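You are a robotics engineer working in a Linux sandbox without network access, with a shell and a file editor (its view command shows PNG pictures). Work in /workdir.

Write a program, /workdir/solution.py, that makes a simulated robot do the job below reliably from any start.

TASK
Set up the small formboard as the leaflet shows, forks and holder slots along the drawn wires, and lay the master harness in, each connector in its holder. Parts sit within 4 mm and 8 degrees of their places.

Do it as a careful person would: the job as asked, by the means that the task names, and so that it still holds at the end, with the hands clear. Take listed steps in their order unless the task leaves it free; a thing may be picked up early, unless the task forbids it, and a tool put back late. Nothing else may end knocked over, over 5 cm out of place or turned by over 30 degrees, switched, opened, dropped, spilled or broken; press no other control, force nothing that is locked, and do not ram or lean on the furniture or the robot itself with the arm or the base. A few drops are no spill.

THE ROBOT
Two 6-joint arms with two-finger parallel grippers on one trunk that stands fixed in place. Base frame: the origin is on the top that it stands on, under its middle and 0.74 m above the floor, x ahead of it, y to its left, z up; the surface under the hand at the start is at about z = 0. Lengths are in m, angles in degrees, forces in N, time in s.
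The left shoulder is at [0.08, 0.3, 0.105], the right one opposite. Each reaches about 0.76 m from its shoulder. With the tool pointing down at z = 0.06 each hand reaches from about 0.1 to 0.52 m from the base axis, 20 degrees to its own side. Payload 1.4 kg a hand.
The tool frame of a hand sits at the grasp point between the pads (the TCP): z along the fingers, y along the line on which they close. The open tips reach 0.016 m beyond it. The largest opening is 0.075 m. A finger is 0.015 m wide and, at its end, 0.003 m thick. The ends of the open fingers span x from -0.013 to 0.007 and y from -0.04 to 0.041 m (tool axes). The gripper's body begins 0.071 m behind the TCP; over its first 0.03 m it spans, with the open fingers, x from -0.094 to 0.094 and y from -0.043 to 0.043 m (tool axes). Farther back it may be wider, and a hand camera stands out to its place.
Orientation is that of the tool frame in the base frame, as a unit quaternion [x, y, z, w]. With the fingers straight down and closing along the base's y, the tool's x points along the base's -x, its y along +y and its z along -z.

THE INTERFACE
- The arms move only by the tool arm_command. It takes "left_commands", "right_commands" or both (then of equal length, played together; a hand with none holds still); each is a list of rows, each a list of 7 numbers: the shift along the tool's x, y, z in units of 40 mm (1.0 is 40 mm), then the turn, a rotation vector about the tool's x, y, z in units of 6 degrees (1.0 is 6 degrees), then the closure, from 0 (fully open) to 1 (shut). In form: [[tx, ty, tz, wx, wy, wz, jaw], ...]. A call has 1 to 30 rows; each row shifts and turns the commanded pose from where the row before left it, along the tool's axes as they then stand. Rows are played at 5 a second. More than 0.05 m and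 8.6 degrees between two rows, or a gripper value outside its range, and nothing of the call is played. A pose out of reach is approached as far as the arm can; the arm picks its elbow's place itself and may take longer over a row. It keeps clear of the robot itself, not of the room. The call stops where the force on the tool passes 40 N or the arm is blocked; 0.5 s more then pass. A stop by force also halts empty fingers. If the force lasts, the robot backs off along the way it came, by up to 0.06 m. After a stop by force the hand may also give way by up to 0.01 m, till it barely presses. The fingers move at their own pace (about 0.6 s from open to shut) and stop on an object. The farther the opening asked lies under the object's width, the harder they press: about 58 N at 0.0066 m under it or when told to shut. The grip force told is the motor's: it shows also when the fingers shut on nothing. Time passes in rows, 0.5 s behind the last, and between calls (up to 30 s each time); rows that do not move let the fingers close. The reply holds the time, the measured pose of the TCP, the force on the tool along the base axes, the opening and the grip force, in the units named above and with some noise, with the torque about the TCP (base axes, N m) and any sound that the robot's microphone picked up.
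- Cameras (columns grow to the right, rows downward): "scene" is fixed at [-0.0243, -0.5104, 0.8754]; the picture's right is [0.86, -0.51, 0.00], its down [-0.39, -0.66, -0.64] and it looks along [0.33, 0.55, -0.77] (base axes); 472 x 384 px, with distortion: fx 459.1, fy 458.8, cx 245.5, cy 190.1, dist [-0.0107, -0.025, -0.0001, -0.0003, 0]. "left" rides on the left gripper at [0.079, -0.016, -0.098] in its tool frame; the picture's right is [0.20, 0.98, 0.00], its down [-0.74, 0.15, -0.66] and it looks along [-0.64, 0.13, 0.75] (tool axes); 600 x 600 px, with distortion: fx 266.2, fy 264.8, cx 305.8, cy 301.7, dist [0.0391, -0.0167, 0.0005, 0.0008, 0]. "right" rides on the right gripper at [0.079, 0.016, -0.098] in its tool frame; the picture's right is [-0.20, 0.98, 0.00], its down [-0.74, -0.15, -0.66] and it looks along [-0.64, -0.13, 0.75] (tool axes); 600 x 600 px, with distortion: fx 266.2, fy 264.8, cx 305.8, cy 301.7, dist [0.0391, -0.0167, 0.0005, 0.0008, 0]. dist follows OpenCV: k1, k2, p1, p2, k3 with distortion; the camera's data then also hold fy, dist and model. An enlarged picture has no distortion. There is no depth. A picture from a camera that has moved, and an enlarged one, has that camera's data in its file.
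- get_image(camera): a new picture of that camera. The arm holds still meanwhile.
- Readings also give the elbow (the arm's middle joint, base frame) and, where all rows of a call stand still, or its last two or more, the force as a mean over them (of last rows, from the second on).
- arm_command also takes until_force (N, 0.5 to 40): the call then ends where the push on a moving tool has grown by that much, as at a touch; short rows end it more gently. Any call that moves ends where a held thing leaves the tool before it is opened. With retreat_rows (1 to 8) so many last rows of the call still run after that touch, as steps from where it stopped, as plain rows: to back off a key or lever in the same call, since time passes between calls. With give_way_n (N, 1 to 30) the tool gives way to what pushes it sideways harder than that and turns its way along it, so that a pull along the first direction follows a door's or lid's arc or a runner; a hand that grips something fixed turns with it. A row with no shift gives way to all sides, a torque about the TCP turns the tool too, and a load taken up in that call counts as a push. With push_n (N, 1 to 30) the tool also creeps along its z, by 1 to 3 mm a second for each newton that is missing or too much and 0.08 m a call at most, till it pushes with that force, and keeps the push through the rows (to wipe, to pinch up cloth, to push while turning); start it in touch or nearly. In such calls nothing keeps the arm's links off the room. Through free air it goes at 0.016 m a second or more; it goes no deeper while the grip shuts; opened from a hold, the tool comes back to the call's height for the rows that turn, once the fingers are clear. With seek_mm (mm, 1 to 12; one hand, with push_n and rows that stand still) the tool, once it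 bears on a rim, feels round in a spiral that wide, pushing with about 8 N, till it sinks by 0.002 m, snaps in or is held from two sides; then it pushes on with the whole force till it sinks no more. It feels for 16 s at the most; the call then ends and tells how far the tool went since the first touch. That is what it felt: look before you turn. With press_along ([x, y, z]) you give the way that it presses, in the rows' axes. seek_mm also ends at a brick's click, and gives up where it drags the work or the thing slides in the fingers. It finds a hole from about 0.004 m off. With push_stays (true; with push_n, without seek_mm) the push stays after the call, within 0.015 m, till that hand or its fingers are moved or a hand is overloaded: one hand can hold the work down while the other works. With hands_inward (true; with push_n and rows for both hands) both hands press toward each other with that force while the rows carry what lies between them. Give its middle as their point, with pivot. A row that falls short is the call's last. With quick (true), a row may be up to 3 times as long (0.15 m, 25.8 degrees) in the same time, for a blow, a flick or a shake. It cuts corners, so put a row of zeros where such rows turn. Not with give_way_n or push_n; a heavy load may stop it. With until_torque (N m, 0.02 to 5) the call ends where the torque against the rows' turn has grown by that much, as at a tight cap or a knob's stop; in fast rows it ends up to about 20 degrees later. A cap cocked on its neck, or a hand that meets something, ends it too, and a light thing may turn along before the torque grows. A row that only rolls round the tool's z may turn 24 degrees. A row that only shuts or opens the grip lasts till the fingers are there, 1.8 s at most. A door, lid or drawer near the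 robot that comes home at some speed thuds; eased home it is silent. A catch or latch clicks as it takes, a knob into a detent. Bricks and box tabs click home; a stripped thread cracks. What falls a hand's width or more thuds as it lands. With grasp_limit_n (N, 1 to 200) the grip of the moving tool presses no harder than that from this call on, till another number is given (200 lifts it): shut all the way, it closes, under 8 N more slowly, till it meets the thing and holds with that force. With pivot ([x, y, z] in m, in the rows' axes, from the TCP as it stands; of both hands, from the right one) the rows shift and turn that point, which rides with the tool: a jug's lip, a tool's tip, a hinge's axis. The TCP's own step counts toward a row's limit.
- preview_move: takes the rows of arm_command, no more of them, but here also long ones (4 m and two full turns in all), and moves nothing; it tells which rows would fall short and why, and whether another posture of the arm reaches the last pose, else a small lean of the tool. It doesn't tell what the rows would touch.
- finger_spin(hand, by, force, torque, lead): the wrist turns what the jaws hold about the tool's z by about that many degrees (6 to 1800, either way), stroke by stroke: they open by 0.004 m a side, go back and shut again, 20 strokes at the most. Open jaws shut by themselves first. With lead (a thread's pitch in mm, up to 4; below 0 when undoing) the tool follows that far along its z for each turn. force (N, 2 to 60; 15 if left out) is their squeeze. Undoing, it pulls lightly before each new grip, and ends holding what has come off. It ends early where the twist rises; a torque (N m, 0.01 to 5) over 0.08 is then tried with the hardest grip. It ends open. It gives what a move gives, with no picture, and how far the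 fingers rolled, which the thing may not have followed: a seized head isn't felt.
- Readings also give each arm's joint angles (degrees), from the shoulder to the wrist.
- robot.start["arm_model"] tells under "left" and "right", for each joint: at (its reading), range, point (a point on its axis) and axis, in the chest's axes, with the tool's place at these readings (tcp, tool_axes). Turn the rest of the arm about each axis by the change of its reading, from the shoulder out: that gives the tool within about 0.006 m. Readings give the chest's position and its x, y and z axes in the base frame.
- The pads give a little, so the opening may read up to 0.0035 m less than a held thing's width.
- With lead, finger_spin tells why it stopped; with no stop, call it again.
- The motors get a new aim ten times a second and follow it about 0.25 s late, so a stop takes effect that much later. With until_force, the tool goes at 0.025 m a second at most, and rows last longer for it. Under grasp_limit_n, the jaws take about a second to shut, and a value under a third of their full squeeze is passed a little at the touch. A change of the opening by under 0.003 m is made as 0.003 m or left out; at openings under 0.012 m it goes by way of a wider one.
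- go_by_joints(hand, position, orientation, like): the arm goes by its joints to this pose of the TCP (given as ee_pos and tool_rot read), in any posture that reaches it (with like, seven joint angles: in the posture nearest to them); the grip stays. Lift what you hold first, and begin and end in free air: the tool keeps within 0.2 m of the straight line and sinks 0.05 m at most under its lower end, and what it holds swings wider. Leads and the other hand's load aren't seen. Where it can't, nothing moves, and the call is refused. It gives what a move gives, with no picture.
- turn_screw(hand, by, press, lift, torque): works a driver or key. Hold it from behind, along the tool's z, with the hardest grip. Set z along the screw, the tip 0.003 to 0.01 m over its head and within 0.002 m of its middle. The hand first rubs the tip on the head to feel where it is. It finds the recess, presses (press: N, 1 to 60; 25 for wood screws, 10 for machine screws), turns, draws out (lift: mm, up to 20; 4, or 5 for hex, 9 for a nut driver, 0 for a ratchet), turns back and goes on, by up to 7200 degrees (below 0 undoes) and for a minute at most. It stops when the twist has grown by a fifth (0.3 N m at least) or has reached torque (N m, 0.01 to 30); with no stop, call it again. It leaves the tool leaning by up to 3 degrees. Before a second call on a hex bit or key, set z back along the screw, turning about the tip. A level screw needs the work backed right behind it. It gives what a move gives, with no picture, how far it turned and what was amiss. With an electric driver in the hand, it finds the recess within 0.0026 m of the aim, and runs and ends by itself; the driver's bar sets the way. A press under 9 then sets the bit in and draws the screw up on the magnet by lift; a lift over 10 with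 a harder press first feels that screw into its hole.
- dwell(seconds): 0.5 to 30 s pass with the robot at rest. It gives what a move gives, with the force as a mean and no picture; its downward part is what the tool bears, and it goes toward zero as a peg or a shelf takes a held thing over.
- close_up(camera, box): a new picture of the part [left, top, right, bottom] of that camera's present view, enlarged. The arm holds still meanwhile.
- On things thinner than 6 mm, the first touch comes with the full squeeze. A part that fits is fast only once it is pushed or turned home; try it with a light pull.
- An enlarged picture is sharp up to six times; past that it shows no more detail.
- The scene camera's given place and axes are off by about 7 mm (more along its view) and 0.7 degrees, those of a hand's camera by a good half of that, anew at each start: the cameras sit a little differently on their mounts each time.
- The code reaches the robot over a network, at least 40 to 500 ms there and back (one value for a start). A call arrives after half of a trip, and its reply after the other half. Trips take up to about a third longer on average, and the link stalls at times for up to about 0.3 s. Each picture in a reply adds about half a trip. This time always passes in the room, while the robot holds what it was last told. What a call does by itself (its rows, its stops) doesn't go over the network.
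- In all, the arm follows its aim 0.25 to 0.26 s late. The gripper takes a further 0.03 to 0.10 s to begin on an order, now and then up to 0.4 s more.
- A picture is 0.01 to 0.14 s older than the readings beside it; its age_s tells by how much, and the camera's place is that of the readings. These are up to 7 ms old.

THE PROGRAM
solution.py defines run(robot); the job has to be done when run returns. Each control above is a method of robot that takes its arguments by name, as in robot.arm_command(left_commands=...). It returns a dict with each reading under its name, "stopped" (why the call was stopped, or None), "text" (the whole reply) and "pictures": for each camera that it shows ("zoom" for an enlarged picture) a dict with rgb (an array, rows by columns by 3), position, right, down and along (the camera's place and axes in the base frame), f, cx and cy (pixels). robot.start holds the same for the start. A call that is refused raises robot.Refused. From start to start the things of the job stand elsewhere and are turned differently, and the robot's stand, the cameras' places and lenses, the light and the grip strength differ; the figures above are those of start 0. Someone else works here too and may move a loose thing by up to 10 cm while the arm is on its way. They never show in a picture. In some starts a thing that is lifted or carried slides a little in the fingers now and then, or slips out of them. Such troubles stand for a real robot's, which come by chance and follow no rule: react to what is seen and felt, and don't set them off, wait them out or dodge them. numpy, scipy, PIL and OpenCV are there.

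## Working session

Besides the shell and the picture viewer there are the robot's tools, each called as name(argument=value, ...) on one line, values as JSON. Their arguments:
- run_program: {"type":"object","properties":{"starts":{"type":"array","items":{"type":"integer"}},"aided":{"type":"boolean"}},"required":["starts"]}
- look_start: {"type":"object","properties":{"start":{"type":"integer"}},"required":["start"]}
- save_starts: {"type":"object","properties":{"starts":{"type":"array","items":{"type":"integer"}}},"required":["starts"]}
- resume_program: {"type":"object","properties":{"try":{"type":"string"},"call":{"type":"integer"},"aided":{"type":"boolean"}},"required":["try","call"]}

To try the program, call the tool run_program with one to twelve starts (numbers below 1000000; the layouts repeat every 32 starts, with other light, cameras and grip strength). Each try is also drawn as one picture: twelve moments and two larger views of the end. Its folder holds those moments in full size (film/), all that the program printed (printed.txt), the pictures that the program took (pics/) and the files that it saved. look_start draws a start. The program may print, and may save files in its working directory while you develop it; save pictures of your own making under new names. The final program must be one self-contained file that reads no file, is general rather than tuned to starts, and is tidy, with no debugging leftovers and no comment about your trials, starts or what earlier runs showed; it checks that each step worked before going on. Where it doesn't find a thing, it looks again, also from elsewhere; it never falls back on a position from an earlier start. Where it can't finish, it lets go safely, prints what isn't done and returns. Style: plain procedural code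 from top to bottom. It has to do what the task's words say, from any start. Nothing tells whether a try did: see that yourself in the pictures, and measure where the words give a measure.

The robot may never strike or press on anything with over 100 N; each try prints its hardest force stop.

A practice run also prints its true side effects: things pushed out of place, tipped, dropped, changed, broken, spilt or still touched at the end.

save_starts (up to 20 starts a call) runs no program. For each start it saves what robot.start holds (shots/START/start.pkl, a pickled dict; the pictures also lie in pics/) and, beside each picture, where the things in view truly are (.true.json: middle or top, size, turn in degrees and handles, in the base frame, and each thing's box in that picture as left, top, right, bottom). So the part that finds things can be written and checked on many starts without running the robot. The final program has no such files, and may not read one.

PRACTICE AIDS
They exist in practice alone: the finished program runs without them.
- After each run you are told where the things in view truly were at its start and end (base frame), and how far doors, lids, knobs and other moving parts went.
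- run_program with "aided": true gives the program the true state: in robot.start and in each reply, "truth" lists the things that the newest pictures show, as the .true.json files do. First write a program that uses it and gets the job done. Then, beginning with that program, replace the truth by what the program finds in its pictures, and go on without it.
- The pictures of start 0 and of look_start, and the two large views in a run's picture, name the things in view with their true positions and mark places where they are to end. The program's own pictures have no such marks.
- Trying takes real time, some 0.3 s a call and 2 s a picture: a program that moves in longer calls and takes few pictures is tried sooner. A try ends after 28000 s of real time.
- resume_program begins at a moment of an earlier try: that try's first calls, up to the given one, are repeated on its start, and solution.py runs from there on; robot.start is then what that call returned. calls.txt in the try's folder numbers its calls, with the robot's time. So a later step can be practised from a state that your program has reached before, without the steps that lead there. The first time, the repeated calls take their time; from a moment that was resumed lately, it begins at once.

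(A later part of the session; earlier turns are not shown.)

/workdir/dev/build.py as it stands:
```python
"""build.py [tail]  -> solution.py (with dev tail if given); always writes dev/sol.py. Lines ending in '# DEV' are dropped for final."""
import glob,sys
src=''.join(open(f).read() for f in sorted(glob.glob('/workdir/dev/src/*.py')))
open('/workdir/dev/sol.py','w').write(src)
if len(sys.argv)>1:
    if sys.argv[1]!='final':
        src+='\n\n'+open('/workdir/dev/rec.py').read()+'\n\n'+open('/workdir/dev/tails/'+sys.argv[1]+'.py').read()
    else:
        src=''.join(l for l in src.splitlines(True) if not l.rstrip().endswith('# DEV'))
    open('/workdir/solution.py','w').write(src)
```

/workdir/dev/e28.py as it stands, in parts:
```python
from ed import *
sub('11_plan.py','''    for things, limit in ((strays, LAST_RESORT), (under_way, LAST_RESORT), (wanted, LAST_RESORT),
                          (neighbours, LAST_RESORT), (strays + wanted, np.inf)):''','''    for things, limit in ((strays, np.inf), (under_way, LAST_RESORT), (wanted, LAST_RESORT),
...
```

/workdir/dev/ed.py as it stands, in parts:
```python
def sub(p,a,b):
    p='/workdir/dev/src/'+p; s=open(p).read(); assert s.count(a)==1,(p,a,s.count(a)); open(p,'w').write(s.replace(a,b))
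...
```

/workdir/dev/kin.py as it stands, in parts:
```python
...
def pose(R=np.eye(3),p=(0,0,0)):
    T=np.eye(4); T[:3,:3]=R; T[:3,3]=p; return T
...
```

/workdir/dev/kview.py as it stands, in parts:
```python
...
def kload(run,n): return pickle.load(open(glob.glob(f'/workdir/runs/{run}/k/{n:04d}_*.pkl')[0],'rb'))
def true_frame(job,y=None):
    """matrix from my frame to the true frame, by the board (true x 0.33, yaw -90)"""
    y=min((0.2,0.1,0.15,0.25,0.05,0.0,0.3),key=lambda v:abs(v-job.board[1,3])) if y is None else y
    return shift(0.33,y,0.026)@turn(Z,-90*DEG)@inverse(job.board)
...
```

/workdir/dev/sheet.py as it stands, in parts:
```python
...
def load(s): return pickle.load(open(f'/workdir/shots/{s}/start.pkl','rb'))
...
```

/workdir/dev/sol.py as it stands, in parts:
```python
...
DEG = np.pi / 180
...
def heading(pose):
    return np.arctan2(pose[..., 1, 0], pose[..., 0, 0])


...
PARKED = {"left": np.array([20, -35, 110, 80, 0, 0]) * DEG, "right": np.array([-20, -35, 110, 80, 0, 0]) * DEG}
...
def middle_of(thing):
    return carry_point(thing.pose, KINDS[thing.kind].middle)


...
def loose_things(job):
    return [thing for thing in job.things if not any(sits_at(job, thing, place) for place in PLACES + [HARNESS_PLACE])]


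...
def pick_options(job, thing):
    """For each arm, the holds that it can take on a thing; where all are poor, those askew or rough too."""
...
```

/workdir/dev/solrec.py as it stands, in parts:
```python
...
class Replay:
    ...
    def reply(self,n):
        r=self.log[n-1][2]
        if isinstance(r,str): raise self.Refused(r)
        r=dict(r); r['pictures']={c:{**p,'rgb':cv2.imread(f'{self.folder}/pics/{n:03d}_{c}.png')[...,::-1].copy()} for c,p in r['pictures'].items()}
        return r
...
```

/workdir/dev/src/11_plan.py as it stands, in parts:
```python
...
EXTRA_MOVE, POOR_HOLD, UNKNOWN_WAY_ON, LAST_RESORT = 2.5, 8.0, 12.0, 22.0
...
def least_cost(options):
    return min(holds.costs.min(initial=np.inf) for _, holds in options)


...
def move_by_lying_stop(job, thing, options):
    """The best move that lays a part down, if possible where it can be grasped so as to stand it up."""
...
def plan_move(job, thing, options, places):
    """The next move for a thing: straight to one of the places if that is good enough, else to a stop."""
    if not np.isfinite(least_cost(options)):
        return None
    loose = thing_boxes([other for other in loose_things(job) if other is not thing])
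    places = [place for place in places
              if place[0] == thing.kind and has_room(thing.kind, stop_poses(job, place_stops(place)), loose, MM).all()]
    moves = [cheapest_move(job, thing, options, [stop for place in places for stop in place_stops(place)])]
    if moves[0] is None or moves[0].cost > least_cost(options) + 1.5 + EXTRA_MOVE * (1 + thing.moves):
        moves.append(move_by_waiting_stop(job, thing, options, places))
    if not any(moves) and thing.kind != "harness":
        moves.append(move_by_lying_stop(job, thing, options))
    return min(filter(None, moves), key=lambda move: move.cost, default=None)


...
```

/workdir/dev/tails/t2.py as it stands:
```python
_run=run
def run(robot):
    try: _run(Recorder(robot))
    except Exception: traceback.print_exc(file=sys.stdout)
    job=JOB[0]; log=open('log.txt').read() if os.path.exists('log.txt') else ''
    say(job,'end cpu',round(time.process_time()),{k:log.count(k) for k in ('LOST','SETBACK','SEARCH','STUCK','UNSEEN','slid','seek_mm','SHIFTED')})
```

View /workdir/dev/v/m.png

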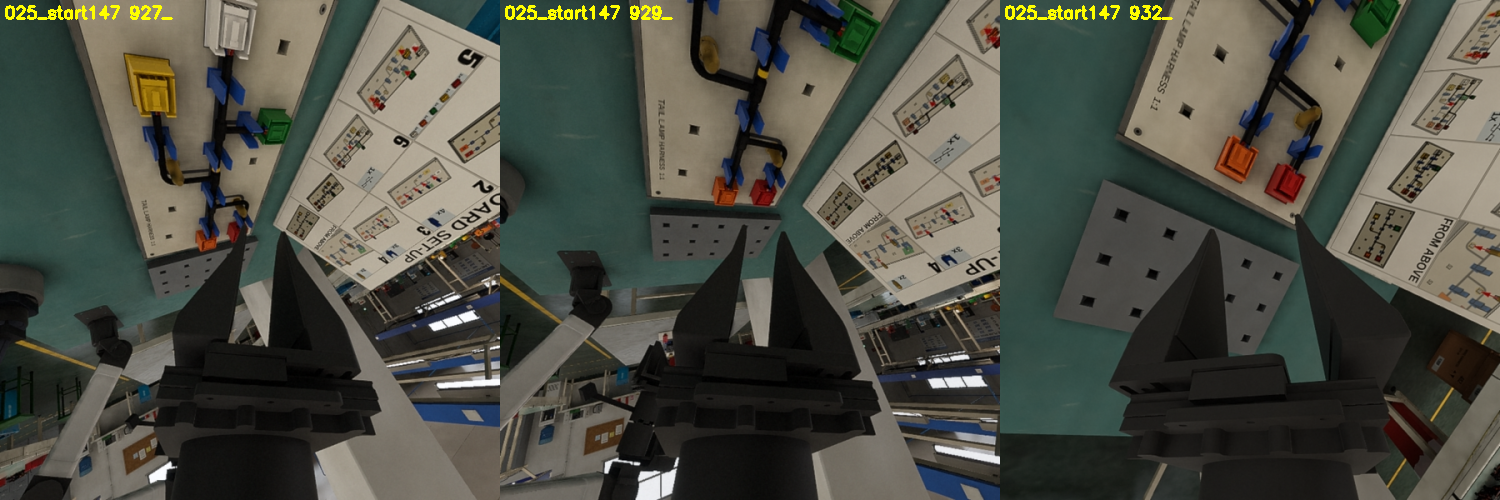

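```bash
cd /workdir; grep -n -A22 "^\[575 \|^\[57[4-8] .*white" runs/025_start113/log.txt | head -8 | cut -c1-150; grep -B8 -A12 "LOST white" runs/025_start113/log.txt | cut -c1-200 | head -40; sed -n '/^\[80[0-9] /,$p' runs/025_start147/log.txt | cut -c1-170
```

```text
305:[575 1129s]     plate 0.94 439 [-0.2, -0.4, 1.5, -0.0, 0.1, -0.2]
306-[576 1129s]     fit 0.77 0.77 0.77 0.76 0.75 0.36 | 0.77 357 12 [0.0, 0.0, -0.2, -0.3, 0.3, 0.3]
307-[576 1129s]     seated within 0.4
308:[576 1129s] white [ 0.145 -0.243  0.014] t0 r w4 tool 0>0 -> block [-112  -58] 90 c12.6
309-[578 1143s]   SETBACK not taken
310:[578 1143s] white [ 0.145 -0.243  0.014] t0 r w49 tool 0>0 -> block [-112  -58] 90 c14.0
311-[579 1152s]   SETBACK not taken
312-[579 1152s] green [ 0.283 -0.029  0.013] t43 l w50 tool 40>19 -> board [140 -70] 180 c15.3
[634 1254s]     fit 0.78 0.78 0.39 0.41 0.39 0.38 | 0.78 391 180 [0.1, -0.0, -0.1, 0.1, -0.0, 0.0]
[634 1254s]     seated within 0.2
[634 1254s] white [ 0.145 -0.243  0.014] t0 r w4 tool 0>0 -> block [-112  -58] 90 c16.1
[637 1264s]     fit 0.65 | 0.65 322 921 [0.6, -0.4, 0.2, -0.0, -0.1, -0.1]
[637 1264s]   gap 0.0035 12.1
[640 1268s]     fit 0.62 | 0.62 279 600 [-0.1, 0.2, 0.2, 0.2, 0.1, 0.2]
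[640 1268s]   above 449 0.62 0.3
[644 1274s]   blocked off [ 3.6 -1.   3. ] ang 0.4 F [1.6, 0.7, 3.3] w 0.0107 
[644 1274s]   LOST white [ 0.146 -0.243  0.015]
[646 1277s]   lifted off [-3.5 -0.  -1.4] ang 0.7 F [0.6, 0.5, -0.4] w 0.0107 
[646 1277s]   SETBACK not taken
[652 1293s] SEARCH ['white'] [ 0.14559468 -0.24274615  0.02704801]
[676 1347s] white [ 0.146 -0.243  0.014] t0 r w4 tool 10>10 -> block [-112    0] 90 c16.5
[677 1362s]   SETBACK not taken
[677 1362s] white [ 0.146 -0.243  0.014] t0 r w37 tool -20>-20 -> block [-112    0] 0 c17.3
[679 1370s]     fit 0.74 | 0.74 320 704 [-0.4, 1.0, 0.7, 0.6, 0.3, -0.5]
[679 1370s]   gap 0.008 5.5
[684 1376s]     fit 0.65 | 0.65 274 603 [0.6, -0.2, 0.3, 0.2, -0.0, 0.2]
[684 1376s]   above 423 0.65 0.7
[686 1380s]   down off [-0.2  0.4 -0.7] ang 0.2 F [0.9, 0.1, -0.2] w 0.0525 
[687 1381s]   shut off [-0.   0.3 -0.6] ang 0.3 F [0.2, -0.4, 0.9] w 0.0363 
[800 1634s]   opened 0.008 off [ 0.5 -0.4  0.4] ang 0.2 F [-1.5, 0.1, 0.5] w 0.049 
[803 1638s]     plate 0.85 251 [1.0, -0.6, -1.0, 0.2, -0.0, 0.2]
[804 1638s]     fit 0.70 0.70 0.34 0.32 0.27 0.24 | 0.7 271 284 [-0.1, -0.0, -0.2, -0.0, 0.2, -0.0]
[804 1638s]     seated within 0.3
[804 1638s] harness [0.377 0.638 0.009] t0 l w7 tool 20>20 -> None [320 600] -140 c9.0
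[806 1648s]     fit 0.65 | 0.65 479 0 [-1.1, 0.6, 0.3, 0.2, -0.1, -0.1]
[806 1648s]   gap 0.008 3.4
[810 1653s]     fit 0.58 | 0.58 357 0 [1.4, 0.0, -0.5, -0.1, -0.0, 0.1]
[810 1653s]   above 611 0.58 1.5
[813 1658s]   down off [ 0.2 -0.1 -0.4] ang 0.1 F [-2.8, -3.7, -0.3] w 0.0226 
[814 1659s]   shut off [-0.3  0.8  0.2] ang 0.1 F [0.0, 0.0, -0.7] w 0.007 
[816 1663s]   lifted off [-0.2  0.5  0.1] ang 0.2 F [0.5, 1.2, -1.5] w 0.007 
[817 1663s]     fit 0.66 0.66 0.66 0.66 0.61 0.66 | 0.66 351 0 [-0.8, 0.1, -1.0, -0.3, 0.0, 0.0]
[817 1663s]     in hand: across 0.7 along 0.4 
[817 1663s]   harness [0.377 0.637 0.009] t0 l w7 tool 19>20 -> None [320 600] -140 c6.0
[820 1673s]     fit 0.67 0.66 0.67 0.66 0.64 0.67 | 0.67 353 0 [-0.5, 0.5, -0.5, 0.1, 0.1, -0.1]
[820 1673s]     in hand: across 0.1 along -0.2 
[824 1679s]   entry off [-0.1  0.3  0.3] ang 0.2 F [0.2, 0.1, -0.7] w 0.007 
[825 1680s]   lowered off [-0.5 -0.   1.5] ang 0.2 F [1.0, 0.3, 1.3] w 0.007 ["stopped in row 5 (left hand): the force on the tool changed by as much as was asked; the co
[826 1681s]   eased off [0.1 0.1 0. ] ang 0.0 F [0.5, -0.6, 0.1] w 0.007 
[827 1683s]   opened 0.008 off [ 0.3 -0.   0.1] ang 0.1 F [-0.5, 0.1, 0.2] w 0.023 
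[829 1686s]   LOST harness [0.32  0.6   0.009]
[829 1686s] SEARCH ['harness'] [0.32  0.6   0.009]
[840 1706s] harness [0.76, 0.0] [320.7, 599.6, 11.0, -0.0, 0.1, -140.1] 481.6
[840 1706s] harness [0.321 0.6   0.009] t0 l w7 tool 0>0 -> board [0 0] 0 c2.6
[842 1715s]     fit 0.70 | 0.7 552 0 [1.0, -1.7, 1.1, -0.6, -0.1, 0.0]
[842 1715s]   gap 0.008 6.1
[845 1719s]     fit 0.66 | 0.66 506 0 [-0.2, -0.1, -0.0, 0.0, 0.1, 0.0]
[845 1719s]   above 767 0.66 0.3
[847 1722s]   down off [-0.6  0.1 -0.3] ang 0.4 F [0.2, -1.2, -0.1] w 0.0234 
[848 1723s]   shut off [-0.1  1.   0.1] ang 0.4 F [-0.8, -0.7, -0.3] w 0.007 
[850 1727s]   lifted off [ 0.4 -0.1 -0. ] ang 0.1 F [2.4, 1.6, -0.6] w 0.007 
[851 1727s]     fit 0.72 0.72 0.72 0.72 0.22 0.72 | 0.72 496 0 [-0.2, 2.1, 0.5, 0.6, -0.2, -0.3]
[851 1727s]     in hand: across 1.8 along 1.3 
[851 1727s]   harness [0.319 0.6   0.01 ] t1 l w7 tool -1>-1 -> board [0 0] 0 c0.0
[854 1734s]     plate 0.94 508 [-0.8, 0.9, 0.5, 0.1, 0.0, 0.2]
[855 1734s]     fit 0.71 0.71 0.71 0.71 0.43 0.71 | 0.71 492 0 [0.0, 0.0, 0.0, -0.0, 0.0, 0.0]
[855 1734s]     in hand: across 0.0 along 0.0 
[857 1738s]   entry off [-0.3  0.3 -0.2] ang 0.2 F [0.1, -0.4, -0.5] w 0.007 
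[858 1743s]   lowered off [-1.4 -0.7  0.5] ang 0.3 F [2.7, -0.7, 7.9] w 0.007 
[859 1744s]   pressed [0. 0. 0.] {} off [-1.2 -0.3  0.3] ang 0.3 F [2.9, -1.0, 10.2] w 0.007 
[860 1746s]   eased off [-0.  -0.2  0.5] ang 0.0 F [0.5, 0.1, 1.4] w 0.007 
[861 1747s]   opened 0.008 off [0.2 0.3 0.8] ang 0.0 F [0.8, 0.3, 0.4] w 0.023 
[863 1750s]   LOST harness [0.328 0.201 0.045]
[863 1750s] SEARCH ['harness'] [0.32820733 0.20101822 0.045     ]
[874 1772s] harness [0.71, 0.71] [327.9, 201.6, 47.3, 0.0, 0.1, -89.3] 3.1
```

```bash
cd /workdir/dev; cat > e30.py <<'EOF'
from ed import *
sub('11_plan.py','''    if not np.isfinite(least_cost(options)):
        return None
    loose =''','''    if not np.isfinite(least_cost(options)):
        return None
    if least_cost(options) > LAST_RESORT and thing.kind != "harness":
        return move_by_lying_stop(job, thing, options)
    loose =''')
EOF
PYTHONPATH=/workdir/dev python3 e30.py; python3 build.py t2
set -- $(cat bad.txt); (timeout 560 python3 mc.py list ${@:29:16} > o1.txt 2>&1 &) ; timeout 560 python3 mc.py list ${@:45:16} > o2.txt 2>&1; sleep 30; grep -hv "^   " o1.txt o2.txt | awk '{printf "%s:%s ",$1,$NF}'
```

```text
457:3 458:2 475:-1 479:3 485:3 498:3 507:2 520:3 557:3 570:3 584:3 593:3 1006:3 1022:3 1044:3 1050:3 bad:475 1069:3 1074:2 1076:3 1096:3 1105:3 1151:3 1186:3 1197:3 1216:3 1222:3 1223:3 1242:3 1267:3 1271:2 1286:3 1292:3 bad:16 
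```

resume_program(try="024_start113", call=752, aided=true)

```text
start 113: the program crashed; ended at 1547 s after 0 calls; force stops 0; side effects: none; picture: runs/026_start113/film.png
truly, at the start (base frame, m): routing fork middle [0.114, -0.097, 0.027], turned 44.0 degrees; routing fork middle [0.034, -0.168, 0.027], turned -156.0 degrees; routing fork middle [0.384, -0.245, 0.027], turned 75.0 degrees; routing fork middle [0.468, 0.058, 0.027], turned -78.0 degrees; routing fork middle [0.188, 0.165, 0.027], turned 143.0 degrees; routing fork middle [0.653, -0.073, 0.027], turned 154.0 degrees; routing fork middle [0.234, -0.254, 0.027], turned 79.0 degrees; corner post middle [0.319, -0.281, 0.027], turned -113.0 degrees; corner post middle [0.25, -0.326, 0.027], turned -160.0 degrees; connector holder middle [0.13, -0.245, 0.02], turned -79.0 degrees; connector holder middle [0.117, 0.029, 0.02], turned -39.0 degrees; connector holder middle [0.271, -0.03, 0.017], turned -90.0 degrees; connector holder middle [0.448, -0.03, 0.017], turned 91.0 degrees; connector holder middle [0.578, -0.137, 0.02], turned -62.0 degrees; master harness middle [0.278, 0.576, 0.009], turned -13.0 degrees; fixture block middle [0.35, -0.135, 0.011], turned -90.0 degrees
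truly, at the end (base frame, m): routing fork middle [0.33, 0.315, 0.039], turned 90.0 degrees; routing fork middle [0.4, 0.092, 0.039], turned -89.0 degrees; routing fork middle [0.33, 0.17, 0.039], turned 90.0 degrees; routing fork middle [0.368, 0.27, 0.039], turned 0.0 degrees; routing fork middle [0.33, 0.235, 0.039], turned 90.0 degrees; routing fork middle [0.26, 0.255, 0.039], turned 90.0 degrees; routing fork middle [0.33, 0.088, 0.039], turned 90.0 degrees; corner post middle [0.274, 0.214, 0.039], turned -90.0 degrees; connector holder middle [0.33, 0.36, 0.032], turned 90.0 degrees; connector holder middle [0.33, 0.04, 0.032], turned -91.0 degrees; connector holder middle [0.41, 0.27, 0.032], turned 0.0 degrees; connector holder middle [0.26, 0.305, 0.032], turned 90.0 degrees; connector holder middle [0.614, -0.184, 0.019], turned -98.0 degrees; master harness middle [0.278, 0.576, 0.009], turned -13.0 degrees; fixture block middle [0.35, -0.135, 0.011], turned -90.0 degrees; leaflet middle [0.623, 0.178, 0.133], turned -84.0 degrees
Traceback (most recent call last):
  File "solution.py", line 2497, in run
    try: _run(Recorder(robot))
         ~~~~^^^^^^^^^^^^^^^^^
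  File "solution.py", line 2409, in run
    job = new_job(robot)
  File "solution.py", line 2316, in new_job
    return Record(robot=robot, reply=robot.start, arms={side: new_arm(robot.start, side) for side in SIDES},
                                                              ~~~~~~~^^^^^^^^^^^^^^^^^^^
  File "solution.py", line 203, in new_arm
    picture = start["pictures"][side]
              ~~~~~~~~~~~~~~~~~^^^^^^
KeyError: 'left'
Traceback (most recent call last):
  File "solution.py", line 2500, in run
    say(job,'end cpu',round(time.process_time()),{k:log.count(k) for k in ('LOST','SETBACK','SEARCH','STUCK','UNSEEN','slid','seek_mm','SHIFTED')})
    ~~~^^^^^^^^^^^^^^^^^^^^^^^^^^^^^^^^^^^^^^^^^^^^^^^^^^^^^^^^^^^^^^^^^^^^^^^^^^^^^^^^^^^^^^^^^^^^^^^^^^^^^^^^^^^^^^^^^^^^^^^^^^^^^^^^^^^^^^^^^^^^
  File "solution.py", line 2472, in say
    print(f'[{job.robot.n} {job.robot.t:.0f}s]',*a,flush=True)
              ^^^^^^^^^
AttributeError: 'NoneType' object has no attribute 'robot'
```

```bash
cd /workdir/dev; cat > mkresume.py <<'EOF'
import sys,pickle,glob,zlib,base64
run,n=sys.argv[1],int(sys.argv[2])
k=pickle.load(open(glob.glob(f'/workdir/runs/{run}/k/{n:04d}_*.pkl')[0],'rb')); job=k.job; job.sightings=[]; job.reply={a:b for a,b in job.reply.items() if a!='pictures'}
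extra=sys.argv[3] if len(sys.argv)>3 else ''
if extra=='add': job.things.append(k.thing)
blob=base64.b85encode(zlib.compress(pickle.dumps(job))).decode()
open('tails/resume.py','w').write(f'''import zlib,base64
def new_job(robot):
    job=pickle.loads(zlib.decompress(base64.b85decode({blob!r}))); job.robot=robot; return job
def look_around(job): return True
'''+open('tails/t2.py').read()); print(len(blob))
EOF
python3 mkresume.py 024_start113 750 add; python3 build.py resume
```

```text
15492
```

resume_program(try="024_start113", call=750, aided=true)

```text
start 113: the program ran to its end; ended at 1787 s after 120 calls; force stops 0; side effects: none; picture: runs/027_start113/film.png
truly, at the start (base frame, m): routing fork middle [0.114, -0.097, 0.027], turned 44.0 degrees; routing fork middle [0.034, -0.168, 0.027], turned -156.0 degrees; routing fork middle [0.384, -0.245, 0.027], turned 75.0 degrees; routing fork middle [0.468, 0.058, 0.027], turned -78.0 degrees; routing fork middle [0.188, 0.165, 0.027], turned 143.0 degrees; routing fork middle [0.653, -0.073, 0.027], turned 154.0 degrees; routing fork middle [0.234, -0.254, 0.027], turned 79.0 degrees; corner post middle [0.319, -0.281, 0.027], turned -113.0 degrees; corner post middle [0.25, -0.326, 0.027], turned -160.0 degrees; connector holder middle [0.13, -0.245, 0.02], turned -79.0 degrees; connector holder middle [0.117, 0.029, 0.02], turned -39.0 degrees; connector holder middle [0.271, -0.03, 0.017], turned -90.0 degrees; connector holder middle [0.448, -0.03, 0.017], turned 91.0 degrees; connector holder middle [0.578, -0.137, 0.02], turned -62.0 degrees; master harness middle [0.278, 0.576, 0.009], turned -13.0 degrees; fixture block middle [0.35, -0.135, 0.011], turned -90.0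 degrees
truly, at the end (base frame, m): routing fork middle [0.33, 0.315, 0.039], turned 90.0 degrees; routing fork middle [0.4, 0.092, 0.039], turned -89.0 degrees; routing fork middle [0.33, 0.17, 0.039], turned 90.0 degrees; routing fork middle [0.368, 0.27, 0.039], turned 0.0 degrees; routing fork middle [0.33, 0.235, 0.039], turned 90.0 degrees; routing fork middle [0.26, 0.255, 0.039], turned 90.0 degrees; routing fork middle [0.33, 0.088, 0.039], turned 90.0 degrees; corner post middle [0.274, 0.214, 0.039], turned -90.0 degrees; corner post middle [0.386, 0.126, 0.039], turned 180.0 degrees; connector holder middle [0.33, 0.36, 0.032], turned 90.0 degrees; connector holder middle [0.33, 0.04, 0.032], turned -91.0 degrees; connector holder middle [0.41, 0.27, 0.032], turned 0.0 degrees; connector holder middle [0.26, 0.305, 0.032], turned 90.0 degrees; connector holder middle [0.4, 0.045, 0.032], turned -90.0 degrees; master harness middle [0.337, 0.2, 0.045], turned -90.0 degrees; fixture block middle [0.35, -0.135, 0.011], turned -90.0 degrees
[0 0s] missing [] 3.226472885
The formboard is set up and the harness is laid in.
[120 1787s] end cpu 46 {'LOST': 2, 'SETBACK': 0, 'SEARCH': 1, 'STUCK': 0, 'UNSEEN': 0, 'slid': 0, 'seek_mm': 0, 'SHIFTED': 0}
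```

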